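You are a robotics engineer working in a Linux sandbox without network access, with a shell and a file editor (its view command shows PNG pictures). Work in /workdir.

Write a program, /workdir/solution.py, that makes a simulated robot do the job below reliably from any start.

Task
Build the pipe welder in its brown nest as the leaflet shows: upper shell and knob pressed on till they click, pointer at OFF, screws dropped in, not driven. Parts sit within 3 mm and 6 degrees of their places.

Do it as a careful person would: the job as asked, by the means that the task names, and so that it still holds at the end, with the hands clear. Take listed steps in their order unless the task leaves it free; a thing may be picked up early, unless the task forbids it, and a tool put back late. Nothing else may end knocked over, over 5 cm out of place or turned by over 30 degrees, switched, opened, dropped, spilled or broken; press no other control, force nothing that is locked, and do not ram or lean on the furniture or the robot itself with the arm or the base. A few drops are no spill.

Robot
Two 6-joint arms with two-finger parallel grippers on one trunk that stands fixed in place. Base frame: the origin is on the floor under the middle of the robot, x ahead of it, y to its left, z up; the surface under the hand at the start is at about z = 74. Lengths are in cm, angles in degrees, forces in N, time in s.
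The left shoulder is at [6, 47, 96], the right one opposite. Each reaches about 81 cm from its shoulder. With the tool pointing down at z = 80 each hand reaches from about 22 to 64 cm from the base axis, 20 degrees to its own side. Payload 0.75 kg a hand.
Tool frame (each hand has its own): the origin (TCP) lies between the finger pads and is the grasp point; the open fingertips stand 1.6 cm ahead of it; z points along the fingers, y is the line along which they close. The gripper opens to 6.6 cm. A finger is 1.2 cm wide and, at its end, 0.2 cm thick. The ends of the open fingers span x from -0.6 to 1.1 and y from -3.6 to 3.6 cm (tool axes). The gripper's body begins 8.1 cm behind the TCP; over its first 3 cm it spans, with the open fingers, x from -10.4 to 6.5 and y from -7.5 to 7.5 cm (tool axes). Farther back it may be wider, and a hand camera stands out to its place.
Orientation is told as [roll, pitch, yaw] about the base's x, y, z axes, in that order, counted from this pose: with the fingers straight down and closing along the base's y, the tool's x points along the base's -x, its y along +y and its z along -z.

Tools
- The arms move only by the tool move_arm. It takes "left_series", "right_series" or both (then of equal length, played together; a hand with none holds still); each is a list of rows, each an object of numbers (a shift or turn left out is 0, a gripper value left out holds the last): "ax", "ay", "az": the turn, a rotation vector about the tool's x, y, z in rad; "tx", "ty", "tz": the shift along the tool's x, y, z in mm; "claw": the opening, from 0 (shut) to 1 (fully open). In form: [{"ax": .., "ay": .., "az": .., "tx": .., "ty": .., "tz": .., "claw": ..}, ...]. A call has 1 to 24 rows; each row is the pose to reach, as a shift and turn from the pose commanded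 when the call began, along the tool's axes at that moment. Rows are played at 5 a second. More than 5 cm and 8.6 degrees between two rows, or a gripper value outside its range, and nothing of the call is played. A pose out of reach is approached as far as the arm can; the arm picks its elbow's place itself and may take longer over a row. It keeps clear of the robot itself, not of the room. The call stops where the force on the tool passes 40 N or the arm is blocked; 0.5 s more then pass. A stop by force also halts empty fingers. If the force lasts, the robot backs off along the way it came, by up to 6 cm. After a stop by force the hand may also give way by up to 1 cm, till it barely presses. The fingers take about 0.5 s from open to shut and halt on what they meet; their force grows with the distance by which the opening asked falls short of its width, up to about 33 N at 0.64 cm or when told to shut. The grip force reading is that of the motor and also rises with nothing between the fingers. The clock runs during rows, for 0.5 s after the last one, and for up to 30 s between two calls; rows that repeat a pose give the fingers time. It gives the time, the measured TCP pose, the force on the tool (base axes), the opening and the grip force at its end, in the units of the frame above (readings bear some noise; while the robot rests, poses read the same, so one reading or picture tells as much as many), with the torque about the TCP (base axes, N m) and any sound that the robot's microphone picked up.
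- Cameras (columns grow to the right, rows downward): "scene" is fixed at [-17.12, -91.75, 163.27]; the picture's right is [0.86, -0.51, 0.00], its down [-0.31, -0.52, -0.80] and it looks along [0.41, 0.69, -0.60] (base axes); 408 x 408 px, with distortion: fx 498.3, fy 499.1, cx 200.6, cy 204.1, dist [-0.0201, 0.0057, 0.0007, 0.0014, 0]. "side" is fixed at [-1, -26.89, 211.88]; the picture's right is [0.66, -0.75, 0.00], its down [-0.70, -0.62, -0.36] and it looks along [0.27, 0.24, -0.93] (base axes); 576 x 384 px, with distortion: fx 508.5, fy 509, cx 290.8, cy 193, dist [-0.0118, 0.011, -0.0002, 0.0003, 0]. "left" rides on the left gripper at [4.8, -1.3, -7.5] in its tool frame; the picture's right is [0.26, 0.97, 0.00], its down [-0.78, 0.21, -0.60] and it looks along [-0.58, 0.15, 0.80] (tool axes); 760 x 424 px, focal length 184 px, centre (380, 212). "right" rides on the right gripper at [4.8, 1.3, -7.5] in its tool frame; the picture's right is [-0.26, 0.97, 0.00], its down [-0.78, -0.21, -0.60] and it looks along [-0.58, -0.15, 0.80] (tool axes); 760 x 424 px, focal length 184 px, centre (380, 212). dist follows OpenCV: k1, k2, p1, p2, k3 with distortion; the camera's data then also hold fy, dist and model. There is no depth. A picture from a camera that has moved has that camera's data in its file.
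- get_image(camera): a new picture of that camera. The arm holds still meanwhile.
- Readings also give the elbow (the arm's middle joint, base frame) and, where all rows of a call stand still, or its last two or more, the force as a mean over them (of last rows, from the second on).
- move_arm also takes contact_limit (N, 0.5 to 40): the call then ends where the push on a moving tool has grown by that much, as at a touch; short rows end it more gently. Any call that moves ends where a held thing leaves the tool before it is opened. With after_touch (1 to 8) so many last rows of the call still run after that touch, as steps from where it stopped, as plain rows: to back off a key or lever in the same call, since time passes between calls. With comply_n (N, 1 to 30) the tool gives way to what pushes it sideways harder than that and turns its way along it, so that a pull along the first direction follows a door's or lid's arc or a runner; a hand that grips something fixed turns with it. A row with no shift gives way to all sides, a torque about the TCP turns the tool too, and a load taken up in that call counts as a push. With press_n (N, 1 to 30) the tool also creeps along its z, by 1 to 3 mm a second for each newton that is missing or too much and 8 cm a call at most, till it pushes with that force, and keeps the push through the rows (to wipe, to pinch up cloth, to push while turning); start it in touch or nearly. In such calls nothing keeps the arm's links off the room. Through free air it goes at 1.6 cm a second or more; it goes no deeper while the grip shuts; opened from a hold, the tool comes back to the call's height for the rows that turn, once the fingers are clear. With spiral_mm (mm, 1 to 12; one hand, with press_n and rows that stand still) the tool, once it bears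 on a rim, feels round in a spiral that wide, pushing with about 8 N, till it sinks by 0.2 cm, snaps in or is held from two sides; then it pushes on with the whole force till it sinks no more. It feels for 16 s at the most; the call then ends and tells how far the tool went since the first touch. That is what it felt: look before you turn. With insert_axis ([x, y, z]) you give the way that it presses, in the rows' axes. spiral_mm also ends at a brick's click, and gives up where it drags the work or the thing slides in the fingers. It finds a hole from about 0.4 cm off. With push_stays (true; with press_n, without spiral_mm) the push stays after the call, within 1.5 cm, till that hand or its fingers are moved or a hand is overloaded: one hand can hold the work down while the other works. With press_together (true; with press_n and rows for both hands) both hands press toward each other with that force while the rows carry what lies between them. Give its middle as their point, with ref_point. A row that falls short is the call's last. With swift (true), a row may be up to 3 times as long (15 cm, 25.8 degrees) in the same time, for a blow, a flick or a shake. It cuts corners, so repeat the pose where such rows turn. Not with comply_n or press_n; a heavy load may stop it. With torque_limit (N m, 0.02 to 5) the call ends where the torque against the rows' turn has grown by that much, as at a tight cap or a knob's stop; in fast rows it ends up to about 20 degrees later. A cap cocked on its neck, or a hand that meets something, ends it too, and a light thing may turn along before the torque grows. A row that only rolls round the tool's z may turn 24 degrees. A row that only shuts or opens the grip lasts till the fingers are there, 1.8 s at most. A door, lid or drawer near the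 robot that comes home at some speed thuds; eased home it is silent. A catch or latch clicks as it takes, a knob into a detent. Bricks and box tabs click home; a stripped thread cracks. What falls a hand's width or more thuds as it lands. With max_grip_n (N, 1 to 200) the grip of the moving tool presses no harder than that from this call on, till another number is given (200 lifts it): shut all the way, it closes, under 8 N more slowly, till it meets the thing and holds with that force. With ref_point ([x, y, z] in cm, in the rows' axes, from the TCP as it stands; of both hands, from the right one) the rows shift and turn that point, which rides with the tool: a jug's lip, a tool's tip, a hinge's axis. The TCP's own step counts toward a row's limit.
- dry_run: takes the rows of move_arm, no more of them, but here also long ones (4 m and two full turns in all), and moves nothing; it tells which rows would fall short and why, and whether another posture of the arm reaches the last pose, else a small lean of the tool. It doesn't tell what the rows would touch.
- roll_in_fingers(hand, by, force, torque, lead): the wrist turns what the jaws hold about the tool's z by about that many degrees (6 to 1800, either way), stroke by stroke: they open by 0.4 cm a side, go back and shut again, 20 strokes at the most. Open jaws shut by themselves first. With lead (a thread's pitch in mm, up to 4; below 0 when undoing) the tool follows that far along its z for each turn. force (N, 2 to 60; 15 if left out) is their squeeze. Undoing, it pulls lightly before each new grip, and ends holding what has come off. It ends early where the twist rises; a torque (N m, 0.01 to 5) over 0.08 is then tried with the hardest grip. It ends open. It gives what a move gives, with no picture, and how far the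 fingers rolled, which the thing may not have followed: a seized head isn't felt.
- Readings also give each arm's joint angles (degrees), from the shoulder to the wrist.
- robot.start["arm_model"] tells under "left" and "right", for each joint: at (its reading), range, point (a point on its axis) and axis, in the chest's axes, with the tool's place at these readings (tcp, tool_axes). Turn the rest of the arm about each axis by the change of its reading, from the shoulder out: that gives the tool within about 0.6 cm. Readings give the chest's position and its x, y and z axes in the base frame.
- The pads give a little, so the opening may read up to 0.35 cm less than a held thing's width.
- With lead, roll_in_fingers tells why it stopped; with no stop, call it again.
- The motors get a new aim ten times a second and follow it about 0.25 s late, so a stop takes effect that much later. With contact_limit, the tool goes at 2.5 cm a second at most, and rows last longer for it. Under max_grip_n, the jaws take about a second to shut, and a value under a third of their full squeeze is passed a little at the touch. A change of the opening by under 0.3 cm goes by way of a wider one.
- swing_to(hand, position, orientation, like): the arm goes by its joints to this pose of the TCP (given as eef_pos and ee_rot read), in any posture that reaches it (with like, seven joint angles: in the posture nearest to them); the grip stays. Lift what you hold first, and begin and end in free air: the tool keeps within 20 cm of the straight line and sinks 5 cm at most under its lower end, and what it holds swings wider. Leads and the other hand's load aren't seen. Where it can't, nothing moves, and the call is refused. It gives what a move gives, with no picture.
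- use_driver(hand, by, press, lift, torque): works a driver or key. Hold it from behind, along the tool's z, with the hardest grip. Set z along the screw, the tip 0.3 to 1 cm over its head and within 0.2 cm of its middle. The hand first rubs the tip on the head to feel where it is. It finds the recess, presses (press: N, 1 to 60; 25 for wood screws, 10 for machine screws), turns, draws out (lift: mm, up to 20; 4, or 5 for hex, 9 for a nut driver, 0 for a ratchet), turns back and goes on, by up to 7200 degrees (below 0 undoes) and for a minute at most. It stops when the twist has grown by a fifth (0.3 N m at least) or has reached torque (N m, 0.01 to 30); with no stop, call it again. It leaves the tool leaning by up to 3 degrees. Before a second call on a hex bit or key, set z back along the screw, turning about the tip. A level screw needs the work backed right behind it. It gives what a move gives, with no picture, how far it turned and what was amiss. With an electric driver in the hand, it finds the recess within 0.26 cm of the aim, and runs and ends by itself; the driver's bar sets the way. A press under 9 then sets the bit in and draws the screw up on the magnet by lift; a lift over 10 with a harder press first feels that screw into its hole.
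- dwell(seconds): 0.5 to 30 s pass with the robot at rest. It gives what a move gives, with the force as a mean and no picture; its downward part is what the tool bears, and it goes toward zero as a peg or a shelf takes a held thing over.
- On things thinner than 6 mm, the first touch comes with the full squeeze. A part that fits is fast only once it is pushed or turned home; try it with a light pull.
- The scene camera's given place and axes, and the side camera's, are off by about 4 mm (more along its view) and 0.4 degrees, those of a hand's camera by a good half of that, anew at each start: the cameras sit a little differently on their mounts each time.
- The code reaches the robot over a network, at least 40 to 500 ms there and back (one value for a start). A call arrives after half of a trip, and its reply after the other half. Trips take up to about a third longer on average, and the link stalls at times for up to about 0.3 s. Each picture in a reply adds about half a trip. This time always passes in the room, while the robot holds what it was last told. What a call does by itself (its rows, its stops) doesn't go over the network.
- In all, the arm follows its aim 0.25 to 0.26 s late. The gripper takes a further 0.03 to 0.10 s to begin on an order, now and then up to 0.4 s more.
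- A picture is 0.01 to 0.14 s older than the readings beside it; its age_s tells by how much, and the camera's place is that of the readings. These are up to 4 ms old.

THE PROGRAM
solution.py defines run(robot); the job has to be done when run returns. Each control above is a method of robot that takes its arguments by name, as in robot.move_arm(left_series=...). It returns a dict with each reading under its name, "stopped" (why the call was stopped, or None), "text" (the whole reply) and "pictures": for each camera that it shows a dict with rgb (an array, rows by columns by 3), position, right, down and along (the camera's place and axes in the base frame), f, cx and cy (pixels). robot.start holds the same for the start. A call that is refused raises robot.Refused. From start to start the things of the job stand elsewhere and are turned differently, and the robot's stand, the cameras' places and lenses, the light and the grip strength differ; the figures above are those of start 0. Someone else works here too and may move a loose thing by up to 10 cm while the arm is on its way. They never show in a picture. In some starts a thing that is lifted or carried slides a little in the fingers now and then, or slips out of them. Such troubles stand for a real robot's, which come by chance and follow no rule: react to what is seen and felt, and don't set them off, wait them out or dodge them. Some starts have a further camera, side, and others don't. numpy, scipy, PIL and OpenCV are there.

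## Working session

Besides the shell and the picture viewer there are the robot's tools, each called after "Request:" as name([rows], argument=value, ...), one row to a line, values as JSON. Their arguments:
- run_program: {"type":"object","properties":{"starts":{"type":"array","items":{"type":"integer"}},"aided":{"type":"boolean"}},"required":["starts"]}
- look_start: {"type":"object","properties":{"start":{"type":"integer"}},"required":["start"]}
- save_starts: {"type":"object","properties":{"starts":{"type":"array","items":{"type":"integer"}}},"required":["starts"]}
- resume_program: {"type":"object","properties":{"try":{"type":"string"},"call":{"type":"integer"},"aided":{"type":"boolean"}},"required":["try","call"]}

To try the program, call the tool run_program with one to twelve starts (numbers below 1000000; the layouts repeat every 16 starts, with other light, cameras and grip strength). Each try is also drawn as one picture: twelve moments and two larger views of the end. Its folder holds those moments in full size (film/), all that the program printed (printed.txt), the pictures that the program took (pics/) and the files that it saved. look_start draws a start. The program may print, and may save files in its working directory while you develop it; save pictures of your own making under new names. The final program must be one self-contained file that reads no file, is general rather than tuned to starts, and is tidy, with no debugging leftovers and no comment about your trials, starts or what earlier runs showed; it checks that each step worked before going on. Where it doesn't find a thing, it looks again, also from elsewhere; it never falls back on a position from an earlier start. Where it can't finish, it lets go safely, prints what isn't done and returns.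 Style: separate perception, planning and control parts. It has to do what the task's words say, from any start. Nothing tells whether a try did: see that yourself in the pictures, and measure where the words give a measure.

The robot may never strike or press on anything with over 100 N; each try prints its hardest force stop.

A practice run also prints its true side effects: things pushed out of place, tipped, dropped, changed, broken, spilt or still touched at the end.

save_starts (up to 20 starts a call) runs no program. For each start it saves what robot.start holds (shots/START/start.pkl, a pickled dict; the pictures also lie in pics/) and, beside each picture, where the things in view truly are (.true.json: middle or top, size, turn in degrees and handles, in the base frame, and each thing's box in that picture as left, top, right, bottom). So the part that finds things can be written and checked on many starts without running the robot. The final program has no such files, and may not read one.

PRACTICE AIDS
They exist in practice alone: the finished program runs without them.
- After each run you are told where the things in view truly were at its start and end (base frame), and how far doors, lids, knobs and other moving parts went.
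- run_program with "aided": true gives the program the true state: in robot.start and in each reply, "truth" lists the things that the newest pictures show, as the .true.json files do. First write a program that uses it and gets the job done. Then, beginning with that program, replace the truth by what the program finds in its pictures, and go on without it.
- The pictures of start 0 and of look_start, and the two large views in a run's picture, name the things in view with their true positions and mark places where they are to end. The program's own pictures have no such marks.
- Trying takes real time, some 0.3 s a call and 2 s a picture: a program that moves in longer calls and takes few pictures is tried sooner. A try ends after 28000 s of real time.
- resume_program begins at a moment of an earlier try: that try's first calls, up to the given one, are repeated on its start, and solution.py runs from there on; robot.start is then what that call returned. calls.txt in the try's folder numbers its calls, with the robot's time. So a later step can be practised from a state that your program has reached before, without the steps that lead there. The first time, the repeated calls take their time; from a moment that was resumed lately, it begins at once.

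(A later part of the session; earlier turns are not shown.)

```bash
cd /workdir; sed -n 1,420p src/j_work.py
```

```text
# ======================================================================================
# The job: handling the parts
# ======================================================================================

SCREW_GAP = 0.25
HARDEST_PRESS = 13.0
ATTEMPTS = 10


class Load:
    """A part in a hand. held is its pose in the tool's frame, goal the pose that it is to take.

    pinch: the part's point between the fingertips. twist: the turn about its axis with which it is set down.
    """

    def __init__(self, name, move, held, asked):
        self.name, self.kind, self.move, self.arm = name, KINDS[name], move, move.arm
        self.held, self.pinch, self.support = held, apply(inverse(held), TIP), 0.0
        self.goal, self.twist, self.views, self.tries = move.goal, pose(), [], 0
        self.least_gap = max(self.arm.gap - 0.4, (self.arm.gap + asked) / 2)

    def refine(self, view, scene):
        """Finds the part's pose in the tool's frame anew, as it may have slid or turned."""
        if not self.is_held():
            raise Mishap("the %s slipped out" % self.name)
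        if self.kind.screw or self.kind.stem and self.tries:
            self._refine_by_ends(view)
        elif not self.kind.stem:
            self._refine_by_edges(view, scene.backdrop([self.name], apply(view.tool, TIP)))

    def _refine_by_ends(self, view):
        self.views = self.views[-1:] + [view]
        if len(self.views) == 2:
            place = view.tool @ self.held
            sight = ScrewSight(self.views, place) if self.kind.screw else StemSight(self.views, place, self.kind)
            self.held = inverse(view.tool) @ sight.pose(0.2, view.tool[:3, 1])
            note("rod", self.arm.gap, sight.head, sight.head_noise, sight.end, sight.end_noise, lean_of(self.place()), screw=sight)

    def _refine_by_edges(self, view, others):
        """One picture hardly tells depth, so a pose leaves the last one only by turning, or by sliding one way."""
        def fit_from(pitch=0, x=0, z=0, doubts=(0.05, 3.0, 0.05)):
            start, expected = (view.tool @ shifted(pitched(held, pitch), (x, 0, z)) for held in (self.held, pinched))
            prior = belief([doubts[0], 0.03, doubts[2]], [1.2, doubts[1], 1.2], view.tool)
            return Fit([view], self.kind.shape, start, carried(prior, start[:3, 3] - apply(view.tool, TIP)), others,
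                       (6, 4, 3, 2), 3.0 if self.kind.big else 2.0, expected)

        hidden, view.hidden = view.hidden, view.bare
        pinched = shifted(self.held, TIP - apply(self.held, self.pinch))
        fit = first = fit_from() if self.support else fit_from(doubts=(0.07, 2.0, 0.15))
        if fit.support < max(0.92 * self.support, 0.3):
            fits = [fit_from(pitch=pitch, doubts=(doubt, 5, doubt)) for size, doubt in ((7, 0.07), (16, 0.15), (28, 0.2))
                    for pitch in (-size, size)]
            fits += [fit_from(x=x, doubts=(0.2, 2, 0.04)) for x in (-0.4, 0.4)]
            fits += [fit_from(z=z, doubts=(0.04, 2, 0.2)) for z in (-0.3, 0.3, 0.7)]
            other = max(fits, key=lambda found: found.support)
            fit = other if other.support > fit.support * (1.06 if self.kind.big else 1.17) + 0.02 else fit
        view.hidden = hidden
        note("held", self.name, "%.2f" % fit.support, fit.count, difference(self.held, inverse(view.tool) @ fit.place), "" if fit is first else "other %.2f" % first.support, fit=fit)
        self.held = inverse(view.tool) @ fit.place
        if fit is not first or not self.support:
            self.pinch = apply(inverse(self.held), TIP)
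        self.support = max(fit.support, 0.95 * self.support)

    def is_held(self):
        return self.arm.gap > self.least_gap

    def place(self):
        return self.arm.tool @ self.held

    def miss(self):
        return apply(self.goal, self.kind.nose) - apply(self.place(), self.kind.nose)

    def height(self):
        return -self.miss()[2]

    def entered(self):
        return self.height() < (0.3 if self.name == "heater unit" else self.kind.entry - 0.22)

    def tool_at(self, height):
        """The tool's pose that holds the part at a height over its goal."""
        return shifted(self.goal, height * UP) @ inverse(self.held)

    def lower(self, height, force):
        """Goes down to a height over the goal, or till the part bears on something with a force."""
        for step in range(12):
            way = self.height() - height
            if way < 0.04 or self.arm.force[2] > force:
                break
            self.arm.sink(min(way + 0.05, 0.4), 0.14)


class Worker:
    """Picks the parts up and sets them in."""

    def __init__(self, lookout):
        self.lookout, self.scene, self.arms = lookout, lookout.scene, lookout.arms
        self.load, self.upset = None, False

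    def pick(self, name, move):
        """Takes a part up."""
        arm, grasp, scene, kind, lookout = move.arm, move.grasp, self.scene, KINDS[name], self.lookout
        lookout.use(arm)
        scene.places[name] = move.start
        tool, gap = grasp.twisted(move.start, move.twist) @ grasp.hand, grasp.gap(move.twist)
        rise = apply(move.start, kind.skin)[:, 2].max() - apply(tool, finger_points(gap))[:, 2].min() + 0.8
        arm.travel(shifted(tool, rise * UP), max(gap, 2.5), CRUISE)
        view = lookout.look(arm)
        doubt, tipping = (0.06 if scene.at_home(name) else 0.2), (0.7 if lean_of(move.start) < 3 else 3.0)
        fit = lookout.measure(name, [view], move.start, [doubt, doubt, 0.04 * tipping], [tipping, tipping, 12 * doubt])
        if not scene.at_home(name) and lookout.shows(name, view, fit.place) < 0.1 and fit.support < 0.35:
            raise Mishap("the %s isn't where it was" % name)
        scene.places[name] = fit.place
        tool = arm.tool @ inverse(view.tool) @ grasp.twisted(fit.place, move.twist) @ grasp.hand
        miss = arm.home_in(tool, across=0.08 if kind.screw else 0.12, tries=4, gap=gap)
        if grasp.width > 1:
            arm.set_gap(grasp.width - 0.1)
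        asked = SCREW_GAP if kind.screw else 0.0
        arm.set_gap(asked)
        held = inverse(arm.tool) @ tool @ inverse(grasp.hand)
        held = shifted(inverse(grasp.hand), (apply(held, apply(grasp.hand, TIP)) - TIP) * [1, 0, 1])
        note("grip", name, miss, arm.gap, arm.grip, arm.force[2])
        if not max(grasp.width - 0.45, asked + 0.05) < arm.gap < grasp.width + 0.3:
            arm.set_gap(gap)
            arm.rise(rise)
            raise Mishap("the fingers missed the %s" % name)
        load = self.load = Load(name, move, held, asked)
        load.twist = inverse(self.target(load)) @ move.goal
        arm.rise(3.5)
        load.refine(lookout.look(arm, load), scene)

    def target(self, load):
        """The load's goal in the scene. Its own goal also allows for the arm's error."""
        return (self.scene.seat(load.name) if load.move.to_seat else load.move.goal) @ load.twist

    def is_reachable(self, load):
        """Whether the hand can bring a load to its goal, the way that it now sits in the fingers."""
        arm, tool = load.arm, load.tool_at(0)
        if not arm.chain.reaches(arm.chain.forward(arm.calibration.joints(tool)), 0.3):
            return False
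        if angle_between(load.held, inverse(load.move.grasp.hand)) < 4:
            return True
        judge = Judge(self.scene.relief([load.name]))
        return judge.relief.room(apply(tool, BODY_POINTS), 0.2) > 0 and judge.fingers_room(tool, arm.gap, 0.0) > -0.5

    def carry(self, load, height):
        """Brings a load over its goal, or over one that looks alike if it has turned in the fingers."""
        arm = load.arm
        for attempt in range(3):
            if not self.is_reachable(load):
                _, goal = Judge(self.scene.relief([load.name])).best(
                    arm, inverse(load.held), [load.goal @ twist for twist in load.kind.alike()], arm.gap, height, 0.35, 0.4)
                if goal is None:
                    break
                load.twist, load.goal = load.twist @ inverse(load.goal) @ goal, goal
            hanging = apply(arm.tool, TIP)[2] - apply(load.place(), load.kind.skin)[:, 2].min()
            arm.travel(load.tool_at(height), None, CRUISE + hanging)
            self.sight(load)
            if self.is_reachable(load):
                return
        raise Mishap("the %s has turned in the fingers" % load.name)

    def sight(self, load):
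        """Measures the load and its goal in one picture."""
        view = self.lookout.look(load.arm, load)
        if load.move.to_seat and self.scene.seated:
            self.lookout.find_shell(view)
        load.refine(view, self.scene)
        load.goal = load.arm.tool @ inverse(view.tool) @ self.target(load)

    def set_down(self, load):
        """Stands a load on the bench."""
        load.arm.glide(load.tool_at(0.5), step=0.6)
        load.lower(-0.15, 5.0)
        self.scene.places[load.name] = self.target(load) @ inverse(load.goal) @ shifted(load.place(), -load.height() * UP)
        self.let_go(load)

    def let_go(self, load):
        """Opens the fingers as far as there is room, and lifts them clear."""
        arm, width, judge = load.arm, load.move.grasp.width, Judge(self.scene.relief([load.name]))
        tool = self.target(load) @ inverse(load.goal) @ arm.tool
        top = apply(load.place(), load.kind.skin)[:, 2].max()
        arm.relax()
        self.load, gap = None, judge.widest(tool, width)
        arm.set_gap(gap)
        note("open", gap, arm.gap, arm.grip, arm.force[2])
        if arm.gap > gap + 0.05 and arm.grip > 1.5:
            gap = min(arm.gap + 0.4, FULL_GAP)
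            arm.set_gap(gap)
        wider = judge.widest(shifted(tool, 0.5 * UP), width)
        if wider > gap + 0.3:
            arm.rise(0.6)
            arm.set_gap(wider)
        arm.rise(max(top - apply(arm.tool, finger_points(arm.gap))[:, 2].min() + 1.0, 1.0))

    def try_entry(self, load):
        """Lands a load on its seat's rim and feels for the way in. Tells whether it went in."""
        arm, kind = load.arm, load.kind
        across = unit(load.tool_at(0)[:3, 1] * [1, 1, 0])
        along = np.cross(UP, across) * (-1) ** load.tries
        landing = load.goal
        if kind.slant:
            landing = nudged(landing, np.r_[0.1 * along + 0.05 * UP, np.radians(kind.slant) * np.cross(along, UP)])
        if kind.screw:
            landing = shifted(landing, along * min(0.06 * (load.tries // 2 % 4), 0.15))
        arm.home_in(shifted(landing, (kind.entry + (0.3 if kind.big else 0.2)) * UP) @ inverse(load.held),
                    apply(load.held, kind.nose), 0.06 if kind.screw else 0.08, 0.15, 3)
        trace = [state(load)]
        if load.name == "heater unit":
            load.lower(0.12, 5.0)
        elif arm.force[2] < 5:
            arm.sink(load.height() - kind.entry + (0.08 if kind.slant else 0.18))
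        trace += ["land", state(load)]
        if not kind.slant and not load.entered() and arm.force[2] < 4:
            arm.sink(0.15)
            trace += [state(load)]
        if not kind.screw and not load.entered() and arm.force[2] > 6:
            arm.push(UP * min(0.035 * (arm.force[2] - 4), 0.3))
            trace += ["ease", state(load)]
        if not kind.slant and not kind.screw and not load.entered():
            toward = unit(load.miss() * [1, 1, 0])
            arm.sweep(*[toward * reach for reach in (0.2, 0.35, 0.35, 0, 0)])
            trace += ["sweep", state(load)]
        if not kind.screw and not load.entered():
            miss = load.miss() * [1, 1, 0]
            middle, end = miss @ across, miss @ along - 0.24
            arm.sweep(*[across * (middle + side) + along * reach for side, reach in zip(
                [0.3, 0.3, -0.3, -0.3] * 3, np.linspace(end + 0.42, end, 12))], miss - 0.1 * along, miss - 0.1 * UP)
            trace += ["raster", state(load)]
        if not load.entered() and arm.force[2] < 4.5:
            arm.sink(0.15)
            trace += [state(load)]
        note("TRY", load.name, "IN" if load.entered() else "no", *trace)
        return load.entered()

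    def is_in_hole(self, load):
        """Checks with a look that a screw goes down its hole, and not past the shell."""
        view, kind = self.lookout.look(load.arm, load), load.kind
        place, hole = view.tool @ load.held, apply(self.scene.seat(load.name), kind.entry * UP)
        sunk = hole[2] - place[2, 3]
        sight = ScrewSight([view], place, sunk)
        across, along = sight.end + sight.axes @ (apply(place, sunk * UP) - hole)
        note("hole", across, along, sight.end_noise, state(load), screw=sight)
        return abs(across) < 0.3 and along > -0.5

    def push_home(self, load):
        """Takes a load that has entered down to where it can be let go. Tells whether it got there."""
        arm, kind, heard = load.arm, load.kind, len(load.arm.sounds)
        if kind.screw:
            load.lower(kind.entry - 0.5, 5.0)
            if not self.is_in_hole(load):
                return False
        elif not kind.stem:
            load.refine(self.lookout.look(arm, load), self.scene)
        note("in", state(load), lean_of(load.place()))
        if load.height() > kind.entry - 0.12 or lean_of(load.place()) > kind.slant + 4:
            return False
        load.lower(kind.drop, 7.0)
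        for wiggle in range(3):
            if load.height() > kind.drop + 0.15 and len(arm.sounds) == heard:
                miss = load.miss() * [1, 1, 0]
                arm.sweep(*[miss + [x, y, 0] for x, y in circle(0, 0, 0.2, 6)], miss)
                load.lower(kind.drop, 7.0)
                note("wiggle", state(load))
        if load.name == "pointer knob" and load.height() < 0.35 and len(arm.sounds) == heard:
            load.lower(-0.3, 9.0)
        note("down", state(load))
        return load.height() < kind.drop + 0.25 and length(load.miss()[:2]) < 0.33

    def insert(self, load):
        """Brings a load from over its seat into it, and lets it go."""
        arm, kind = load.arm, load.kind
        while not (self.try_entry(load) and self.push_home(load)):
            load.tries += 1
            if load.tries == (20 if kind.screw else 6 if kind.big else 10):
                raise Mishap("the %s doesn't go in" % load.name)
            arm.rise(max(kind.entry + 0.7 - load.height(), 0.3))
            if kind.screw or kind.stem:
                load.views = [self.lookout.look(arm, load)]
                arm.rise(1.0)
            self.sight(load)
            if not self.is_reachable(load):
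                self.carry(load, kind.entry + 1.2)
        self.scene.places[load.name] = self.target(load)
        self.let_go(load)

    def is_seated(self, name, arm):
        """Checks with a look whether a part that was let go sits in its seat."""
        arm.set_gap(max(arm.gap, min(arm.gap + 1.5, 4.0)))
        fit = self.lookout.standing(name, [self.lookout.look(arm)], self.scene.places[name])
        self.scene.places[name] = fit.place
        return fit.support > 0.22 and self.scene.in_seat(name)

    def catches(self):
        """How many catches hold, going by the sounds."""
        return self.lookout.sounds.count("snap") - self.lookout.sounds.count("pop")

    def press(self, name, button):
        """Presses on a point of a seated part with shut fingertips, till it clicks or the press is hard."""
        point = apply(self.scene.seat(name), button)
        choice = Judge(self.scene.relief()).pressing(self.arms, point + 0.3 * UP)
        if choice is None:
            return
        arm, tool = choice
        self.lookout.use(arm)
        arm.travel(shifted(tool, 1.5 * UP), 0, CRUISE)
        view, before = self.lookout.look(arm), self.catches()
        arm.home_in(arm.tool @ inverse(view.tool) @ shifted(tool, 0.2 * UP), across=0.15, along=0.2, tries=2)
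        for step in range(10):
            arm.sink(0.2)
            note("press", apply(arm.tool, TIP) - point, arm.force, arm.sounds)
            if arm.force[2] > HARDEST_PRESS or self.catches() != before:
                break
        arm.rise(2.5)

    def latch(self):
        """Presses the seated parts that have a catch until each has clicked. Tells whether they all hold."""
        names = [name for name in self.scene.seated if KINDS[name].buttons]
        for name in names[::-1]:
            for button in KINDS[name].buttons:
                if self.catches() < len(names):
                    self.press(name, button)
        return self.catches() >= len(names)

    def recover(self):
        """Gets the hand clear after a mishap, and stands what it still holds on the bench."""
        load, arm = self.load, self.lookout.active
        if load is not None:
            self.scene.places[load.name] = load.place()
        arm.rise(max(1.0, CRUISE - 1 - apply(arm.tool, TIP)[2]))
        if load is not None and load.is_held():
            load.move = Planner(self.scene, [arm], load.name).put_back(load.move, load.held)
            load.goal, load.twist = load.move.goal, pose()
            arm.travel(load.tool_at(2.0), None, CRUISE + 2)
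            self.set_down(load)
        self.load, self.upset = None, False

    def place(self, name):
        """Makes one move with a part. Tells whether it then sits in its seat."""
        move = Planner(self.scene, self.arms, name).next_move()
        if move is None:
            raise Mishap("no hand can take the %s as it lies" % name)
        note("PLAN", name, move.arm.side, move.grasp.width, move.grasp.lean, move.twist, move.to_seat, move.cost)
        self.pick(name, move)
        if not move.to_seat:
            self.carry(self.load, 1.5)
            self.set_down(self.load)
            return False
        self.carry(self.load, KINDS[name].entry + 1.2)
        self.insert(self.load)
        return self.is_seated(name, move.arm)

    def install(self, name):
        """Does one part's step of the leaflet. Tells whether that worked."""
        scene, jammed = self.scene, False
        for attempt in range(ATTEMPTS):
            note("ATTEMPT", name, attempt, snapshot=(self, name))
            try:
                if self.upset:
                    self.recover()
                if name not in scene.seated:
                    if not self.lookout.locate(name, attempt == 0):
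                        return False
                    if (jammed or not scene.in_seat(name)) and not self.place(name):
                        jammed = False
                        continue
                    scene.seat_part(name)
                if self.latch():
                    return True
                if KINDS[name].buttons:
                    scene.seated.remove(name)
                    jammed = True
            except Mishap as mishap:
                note("MISHAP", str(mishap))
                self.upset = True
        return False

    def withdraw(self):
        """Lets go of what is held and takes both hands away."""
        for attempt in range(4):
            try:
                if self.upset:
                    self.recover()
                for arm in self.arms:
                    self.lookout.park(arm)
                return
            except Mishap:
                self.upset = True


def pitched(held, degrees):
    """A held part's pose after it has turned about the line between the fingertips."""
    return pose(TIP) @ turn("y", degrees) @ pose(-TIP) @ held
```

```bash
cd /workdir; cat src/i_look.py src/k_run.py src/d_scene.py src/da_station.py
```

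```text
# ======================================================================================
# The job: looking round
# ======================================================================================

CRUISE = BENCH_Z + 8.0
PARKED = {"left": flat_pose(28, 45, 100, -5) @ DOWN, "right": flat_pose(28, -45, 100, 5) @ DOWN}
OUTER_SIDE = {"left": -1, "right": 1}
ROUNDS = {"left": [(-12, -11), (-27, -11), (-42, -11), (-42, 3), (-28, 10), (-13, 8)],
          "right": [(5, -11), (20, -11), (35, -11), (35, 3), (20, 3), (4, 3), (4, 15), (19, 16), (35, 15), (31, 26)]}
LOOK_ALIKE = ["lamp keeper", "rocker switch", "mains inlet", "pointer knob"]


class Lookout:
    """Takes the hands' cameras round, and keeps the scene up to date."""

    def __init__(self, robot):
        self.robot, self.sounds = robot, []
        self.arms = [Arm(robot, side, self.sounds) for side in ("left", "right")]
        self.scene, self.active = None, None

    def use(self, arm):
        """Parks the other arm."""
        for other in self.arms:
            if other is not arm and self.active is not arm:
                self.park(other)
        self.active = arm

    def park(self, arm):
        if length((arm.tool - PARKED[arm.side])[:3, 3]) > 4:
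            arm.travel(PARKED[arm.side], cruise=CRUISE + 3)

    def look(self, arm, load=None):
        """A view from a hand's camera, placed by the station."""
        picture, view = arm.look()
        if load is None and arm.camera.mount_views < 4 and arm.gap > 1:
            arm.camera.learn_mount(picture, arm.gap)
            view = arm.camera.view(picture, arm.gap)
        view.bare = view.hidden
        if load is not None:
            view.cover(load.kind.shape.moved(view.tool @ load.held), 5)
        scene = self.scene
        others = join([BENCH_TOP.moved(scene.station)] + scene.solids([load.name] if load else []))
        fit = arm.camera.locate(view, STATION, scene.station, others)
        view.placed = fit.support > 0.4
        note("look", arm.side, "%.2f" % fit.support, fit.count, difference(arm.calibration.tool(view.joints), view.tool))
        return view

    def visit(self, arm, point, distance, slope=0.14, spun=0.0, gap=FULL_GAP):
        """A list with the view of a point from a distance; it is empty if the arm can't get there."""
        tool = Judge(self.scene.relief()).vantage(arm, point, distance, slope, spun, gap)
        if tool is None:
            return []
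        self.use(arm)
        arm.travel(tool, gap, CRUISE)
        return [self.look(arm)]

    def find_station(self):
        """Finds the station with the fixed cameras, or else with those of the hands."""
        pictures = self.robot.start["pictures"]
        fixed = [camera for camera in pictures if camera not in OUTER_SIDE]
        station, match = find_station([pictures[camera] for camera in fixed])
        if match < 0.25:
            for arm in self.arms:
                self.park(arm)
            station, match = find_station([self.robot.get_image(camera=camera)["pictures"][camera] for camera in pictures])
        if match < 0.15:
            raise Mishap("the nest isn't in sight")
        self.scene = Scene(station)

    def calibrate(self, arm):
        """Shows a hand's camera the station from several sides."""
        side = OUTER_SIDE[arm.side]
        arm.camera.learn_mount(self.robot.start["pictures"][arm.side], arm.gap)
        for attempt in range(3):
            views = []
            for x, y, distance, spun, gap in ((9, 0, 28, 0, FULL_GAP), (9, -2, 21, 50, 4), (18, 0, 18, -50, 2.5),
                                              (9, 2, 17, -100 * side, 1.5)):
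                point = apply(self.scene.station, [side * x, y - 3 * attempt, 1])
                views += self.visit(arm, point, distance, spun=spun + 20 * attempt, gap=gap)
            if sum(view.placed for view in views) >= 3:
                return views
            arm.calibration.forget()
        raise Mishap("the %s camera doesn't make out the station" % arm.side)

    def make_round(self, arm, points):
        return [view for x, y in points
                for view in self.visit(arm, apply(self.scene.station, [x, y, 1]), 21, spun=25 * OUTER_SIDE[arm.side])]

    def prepare(self):
        """Finds the station, the leaflet and the parts."""
        self.find_station()
        views = []
        for arm in self.arms:
            views += self.calibrate(arm) + self.make_round(arm, ROUNDS[arm.side][:6])
        self.scene.leaflet = find_leaflet(views, self.scene.station)
        views += self.make_round(self.arms[1], ROUNDS["right"][6:])
        self.take_stock(views, self.scene.loose())

    def take_stock(self, views, names, near=None, reach=0.0):
        found = Stock(self.scene, views, names).take(names, near, reach) if views else {}
        for name, finding in found.items():
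            note("found", name, "sc %.1f q %.2f sup %.2f" % (finding.score, finding.quality, finding.fit.support), apply(inverse(self.scene.station), apply(finding.place, KINDS[name].middle)), "yaw %.0f lean %.0f" % (yaw_of(finding.place), lean_of(finding.place)), fit=finding.fit)
            self.scene.places[name] = finding.place
        return found

    def arms_near(self, point):
        """Both arms, the handier one first."""
        return sorted(self.arms, key=lambda arm: length(point - arm.chain.shoulder) - 8 * (arm is self.active))

    def inspect(self, name):
        """Looks closely at where a part was last seen. Tells whether it is there."""
        scene, kind, point = self.scene, KINDS[name], self.scene.middle(name)
        views = []
        for arm in self.arms_near(point):
            for spun in () if views else sorted((-45, 45), key=lambda angle: abs(angle - arm.joints[5])):
                views += self.visit(arm, point, 19 if kind.big else 14, 0.3 if kind.big else 0.5, spun)
        if not views:
            return False
        stands = [scene.seat(name)] + ([] if kind.home is None else [scene.station @ kind.home])
        standing = next((self.standing(name, views, place) for place in stands
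                         if length(apply(place, kind.middle) - point) < 3), None)
        names = [other for other in LOOK_ALIKE if other in scene.loose()] if name in LOOK_ALIKE else [name]
        found = Stock(scene, views, names).assign(names, point, 0.6 * kind.radius + 1, name)
        for other, finding in found.items():
            note("close", other, "sc %.1f q %.2f sup %.2f" % (finding.score, finding.quality, finding.fit.support), difference(scene.places.get(other, pose()), finding.place), "lean %.0f" % lean_of(finding.place), fit=finding.fit)
            scene.places[other] = finding.place
        if standing and standing.support > max(0.27, 0.8 * found[name].fit.support if name in found else 0):
            scene.places[name] = standing.place
            return True
        return name in found

    def search(self, name, near):
        """Looks for a part round a point, then all over the bench. Tells whether it was found."""
        scene = self.scene
        scene.places.pop(name, None)
        if near is not None:
            x, y, _ = apply(inverse(scene.station), near)
            points = [(x, y)] + [(np.clip(x + dx, -48, 40), np.clip(y + dy, -13, 26)) for dx, dy in circle(0, 0, 8, 4)]
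            views = self.make_round(self.arms_near(near)[0], points)
            names = [other for other in scene.loose()
                     if other not in scene.places or length(scene.middle(other) - near) < 16]
            if name in self.take_stock(views, names, near, 16):
                return True
        views = [view for arm in self.arms for view in self.make_round(arm, ROUNDS[arm.side])]
        return name in self.take_stock(views, scene.loose())

    def locate(self, name, untouched):
        """Makes sure of a part's pose. Tells whether it was found."""
        scene = self.scene
        if untouched and scene.at_home(name):
            return True
        for attempt in range(3):
            if name in scene.places and self.inspect(name):
                return True
            near = scene.middle(name) if name in scene.places and attempt == 0 else None
            if attempt == 2 or not self.search(name, near):
                return False

    def measure(self, name, views, place, shift, turning, expected=None):
        """The fit of a part near a pose, give or take a shift and a turn."""
        kind = KINDS[name]
        middle = apply(place, kind.middle)
        prior = carried(belief(shift, turning), place[:3, 3] - middle)
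        reach = int(np.clip(np.max(shift) * 25, 4, 10))
        fit = Fit(views, kind.shape, place, prior, self.scene.backdrop([name], middle), (reach, max(3, reach // 2), 3, 2),
                  3.0 if kind.big else 2.0, expected)
        note("measure", name, "%.2f" % fit.support, fit.count, difference(place, fit.place), fit=fit)
        return fit

    def standing(self, name, views, place):
        """The fit of a part that should stand in its seat or its holder, but may have stuck on the way down."""
        fit = self.measure(name, views, place, [0.1, 0.1, 0.15], [2.0, 2.0, 3.0])
        stuck = max((self.measure(name, views, shifted(place, lift * UP), 0.08, 3.0) for lift in (0.4, 0.8)),
                    key=lambda found: found.support)
        return stuck if stuck.support > 1.15 * fit.support else fit

    def shows(self, name, view, place):
        """How well a view's colours bear out a part in a pose, from -1 to 1."""
        kind, scene = KINDS[name], self.scene
        ground = Relief(scene.station, [(BENCH_TOP + STATION).moved(scene.station)] + scene.solids([name]))
        middle = apply(place, kind.middle)
        explained, area = Patch(Evidence(view, ground), middle, 1.6 * kind.radius).scores(
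            kind.shape.moved(place), np.zeros((1, 3)), scene.backdrop([name], middle), 1500)
        note("shows", name, "%.2f of %.1f" % (explained[0] / max(area, 0.1), area))
        return explained[0] / max(area, 0.1)

    def find_shell(self, view):
        """Refines the place of what is built so far, by the shell that shows most. It has some play in its nest."""
        scene = self.scene
        name = "upper shell" if "upper shell" in scene.seated else "lower shell"
        fit = self.measure(name, [view], scene.places[name], [0.08, 0.08, 0.04], [0.15, 0.15, 0.7],
                           scene.seat("lower shell") @ KINDS[name].seat)
        if fit.support > 0.25:
            scene.seat_part(name, fit.place)


def run(robot):
    lookout = Lookout(robot)
    try:
        lookout.prepare()
    except Mishap as mishap:
        print("Nothing is built:", mishap)
        return
    worker, steps = Worker(lookout), list(KINDS)
    while steps and worker.install(steps[0]):
        steps.pop(0)
    worker.withdraw()
    print("Not done: " + ", ".join(steps) if steps else "The pipe welder is built.")


class Relief:
    """The height and the colour of everything on the bench, on a grid in the station's frame."""

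    CELL = 0.1
    CORNER = np.array([-62.0, -32.0])
    SIZE = (1240, 760)

    def __init__(self, station, solids):
        self.station, self.to_station = station, inverse(station)
        solid = join(solids).moved(self.to_station)
        self.tops, self.colours = np.r_[0, solid.faces[..., 2].max(1).clip(0)], np.r_[[(0, 0, 0)], solid.colours]
        self.faces = np.zeros(self.SIZE[::-1], np.uint16)
        cells = np.rint((solid.faces[..., :2] - self.CORNER) / self.CELL * 8).astype(np.int32)
        for face in np.argsort(self.tops[1:]):
            cv2.fillConvexPoly(self.faces, cells[face], int(face + 1), cv2.LINE_8, 3)
        self.heights = self.tops.astype(np.float32)[self.faces]
        self._grown = {}

    def picture(self, view):
        """The colours that a view should show (black where they aren't known), and where it shows side walls."""
        lens = np.array([[view.focal[0], 0, view.centre[0]], [0, view.focal[1], view.centre[1]], [0, 0, 1]])
        seen, levels = np.zeros(view.hidden.shape, np.uint16), np.zeros(view.hidden.shape, np.float32)
        for level in np.arange(0, min(self.tops.max(), 6.0), 0.2):
            plane = np.c_[self.station[:3, :2] * self.CELL, apply(self.station, np.r_[self.CORNER, level]) - view.eye]
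            faces = cv2.warpPerspective(self.faces, lens @ view.camera[:3, :3].T @ plane, tuple(map(int, view.size)),
                                        flags=cv2.INTER_NEAREST)
            hit = (self.tops > level - 0.05)[faces]
            seen[hit], levels[hit] = faces[hit], level
        seen[view.rays(view.pixels())[..., 2] > -0.2] = 0
        return self.colours.astype(np.float32)[seen], self.tops[seen] > levels + 0.18

    def height(self, points, margin):
        """The greatest height within a margin round each point, and the points' own heights."""
        if margin not in self._grown:
            size = 2 * int(round(margin / self.CELL)) + 1
            disc = cv2.getStructuringElement(cv2.MORPH_ELLIPSE if margin < 1 else cv2.MORPH_RECT, (size, size))
            self._grown[margin] = cv2.dilate(self.heights, disc)
        local = apply(self.to_station, points)
        cells = np.clip(np.rint((local[:, :2] - self.CORNER) / self.CELL).astype(int), 0, np.array(self.SIZE) - 1)
        return self._grown[margin][cells[:, 1], cells[:, 0]], local[:, 2]

    def room(self, points, margin):
        """How far some points could sink before one of them met something."""
        below, own = self.height(points, margin)
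        return float((own - below).min())


def settle(kind, place, ground, bias=(0, 0, 0)):
    """The pose in which a part comes to rest on the ground: flat, or tipped over a step.

    bias shifts its centre of weight.
    """
    for step in range(3):
        points, centre = apply(place, kind.skin), apply(place, kind.middle)
        below, own = ground.height(points, 0.0)
        if np.ptp(below) < 0.1 and step == 0:
            return shifted(place, (below - own).max() * UP)
        near = below - own > (below - own).max() - 1.2
        levers = (points[near] - centre - bias)[:, :2]
        limit = 0.1 if kind.big else 0.22
        lift, *slope = linprog([1, 0, 0], -np.c_[np.ones(len(levers)), levers], (own - below)[near],
                               bounds=[(None, None), (-limit, limit), (-limit, limit)]).x
        pivot = centre + bias
        place = pose(pivot + lift * UP, spin([slope[1], -slope[0], 0])) @ pose(-pivot) @ place
        if length(slope) < 0.03:
            break
    return place


class Scene:
    """Where the station and the parts are, as far as that is known."""

    def __init__(self, station):
        self.station = station
        self.leaflet = station @ flat_pose(-2, 18, 0)
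        self.places = {name: station @ kind.home for name, kind in KINDS.items() if kind.home is not None}
        self.seated = []

    def shell(self):
        return self.places["lower shell"] if "lower shell" in self.seated else self.station @ SHELL_IN_NEST

    def seat(self, name):
        return (self.station @ SHELL_IN_NEST if name == "lower shell" else self.shell()) @ KINDS[name].seat

    def seat_part(self, name, place=None):
        """Notes a part as seated. If its place was measured, all that is built moves with it."""
        self.places[name] = self.seat(name)
        self.seated += [] if name in self.seated else [name]
        if place is not None:
            self.places.update({other: place @ inverse(KINDS[name].seat) @ KINDS[other].seat for other in self.seated})

    def loose(self):
        """The parts that lie about, or whose places aren't known."""
        return [name for name, kind in KINDS.items() if name not in self.seated and not self.at_home(name)]

    def at_home(self, name):
        home = KINDS[name].home
        return home is not None and name in self.places and length((self.station @ home - self.places[name])[:3, 3]) < 0.6

    def in_seat(self, name):
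        return KINDS[name].distance(self.places[name], self.seat(name)) < 0.35 + 0.01 * KINDS[name].radius

    def middle(self, name):
        return apply(self.places[name], KINDS[name].middle)

    def solids(self, without=(), near=None, radius=12.0):
        return [KINDS[name].shape.moved(place) for name, place in self.places.items() if name not in without
                and (near is None or length(self.middle(name) - near) < radius + KINDS[name].radius)]

    def backdrop(self, without=(), near=None, radius=6.0):
        """What may stand before or behind a part."""
        return join([(BENCH_TOP + STATION).moved(self.station)] + self.solids(without, near, radius))

    def relief(self, without=()):
        return Relief(self.station, [STATION.moved(self.station), LEAFLET_ROOM.moved(self.leaflet)]
                      + self.solids(without))


def find_station(pictures):
    """The station's pose, roughly, from the brown plates in some pictures, and how well they match (0 to 1)."""
    cell, corner = 0.5, np.array([-10.0, -100.0])
    grid = np.stack(np.meshgrid(np.arange(240), np.arange(400)), -1) * cell + corner
    points = np.concatenate([grid, np.full(grid.shape[:2] + (1,), BENCH_Z + 0.8)], 2)
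    total, count = 0.0, 1e-3
    for view in map(View, pictures):
        pixels = view.project(points)
        colours, seen = view.colours(pixels), view.usable(pixels) & (view.local(points)[..., 2] > 1)
        seen &= colours.max(2) > 45
        redness = (colours[..., 0] - colours[..., 1]) / (colours.sum(2) + 20)
        total, count = total + seen * np.clip((redness - 0.09) / 0.05, -1, 1), count + seen
    brown = (total / count).astype(np.float32)
    best = (-1.0, None)
    for yaw in np.arange(-120, -59, 1.5):
        local = apply(turn("z", -yaw), points[:201, :121] - points[100, 60])
        inside, near = (np.any([(local[..., 0] > x0 - rim) & (local[..., 0] < x1 + rim) & (local[..., 1] > y0 - rim)
                                & (local[..., 1] < y1 + rim) for x0, x1, y0, y1, _ in (NEST, RACK, REST)], 0)
                        for rim in (0.0, 3.0))
        pattern = inside / inside.sum() - (near & ~inside) / (near & ~inside).sum()
        _, score, _, (column, row) = cv2.minMaxLoc(cv2.matchTemplate(brown, pattern.astype(np.float32), cv2.TM_CCORR))
        best = max(best, (score / 2, flat_pose(*grid[row + 100, column + 60], BENCH_Z, yaw)), key=lambda item: item[0])
    return best[::-1]


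def find_leaflet(views, station):
    """The pose of the leaflet behind the station, from its bright rim in some views."""
    rim = [((x, 0.3), (x, -0.9)) for x in np.linspace(-19, 19, 12)]
    rim += [((side * 20.6, y), (side * 22.0, y)) for side in (-1, 1) for y in (1, 3, 5, 8)]
    rim = apply(turn("x", LEAFLET_SLOPE), np.concatenate([rim, np.zeros((len(rim), 2, 1))], 2))

    def best(xs, ys, yaws):
        places = np.array([station @ flat_pose(x, y, 0, yaw) for x, y, yaw in itertools.product(xs, ys, yaws)])
        points = np.einsum("pij,nkj->pnki", places[:, :3, :3], rim) + places[:, None, None, :3, 3]
        total, count = 0.0, 1.0
        for view in views:
            pixels = view.project(points)
            seen = (view.usable(pixels) & (view.local(points)[..., 2] > 3)).all(2)
            levels = np.log(view.colours(pixels).min(3) + 20)
            total, count = total + seen * np.clip(4 * (levels[..., 0] - levels[..., 1]), -1, 1), count + seen
        return inverse(station) @ places[(total / count).mean(1).argmax()]

    rough = best(np.arange(-14, 8.1, 1.1), np.arange(17, 30, 0.8), np.arange(-21, 22, 3))
    steps = np.linspace(-1, 1, 7)
    return station @ best(rough[0, 3] + 1.2 * steps, rough[1, 3] + 0.9 * steps, yaw_of(rough) + 3 * steps)
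```

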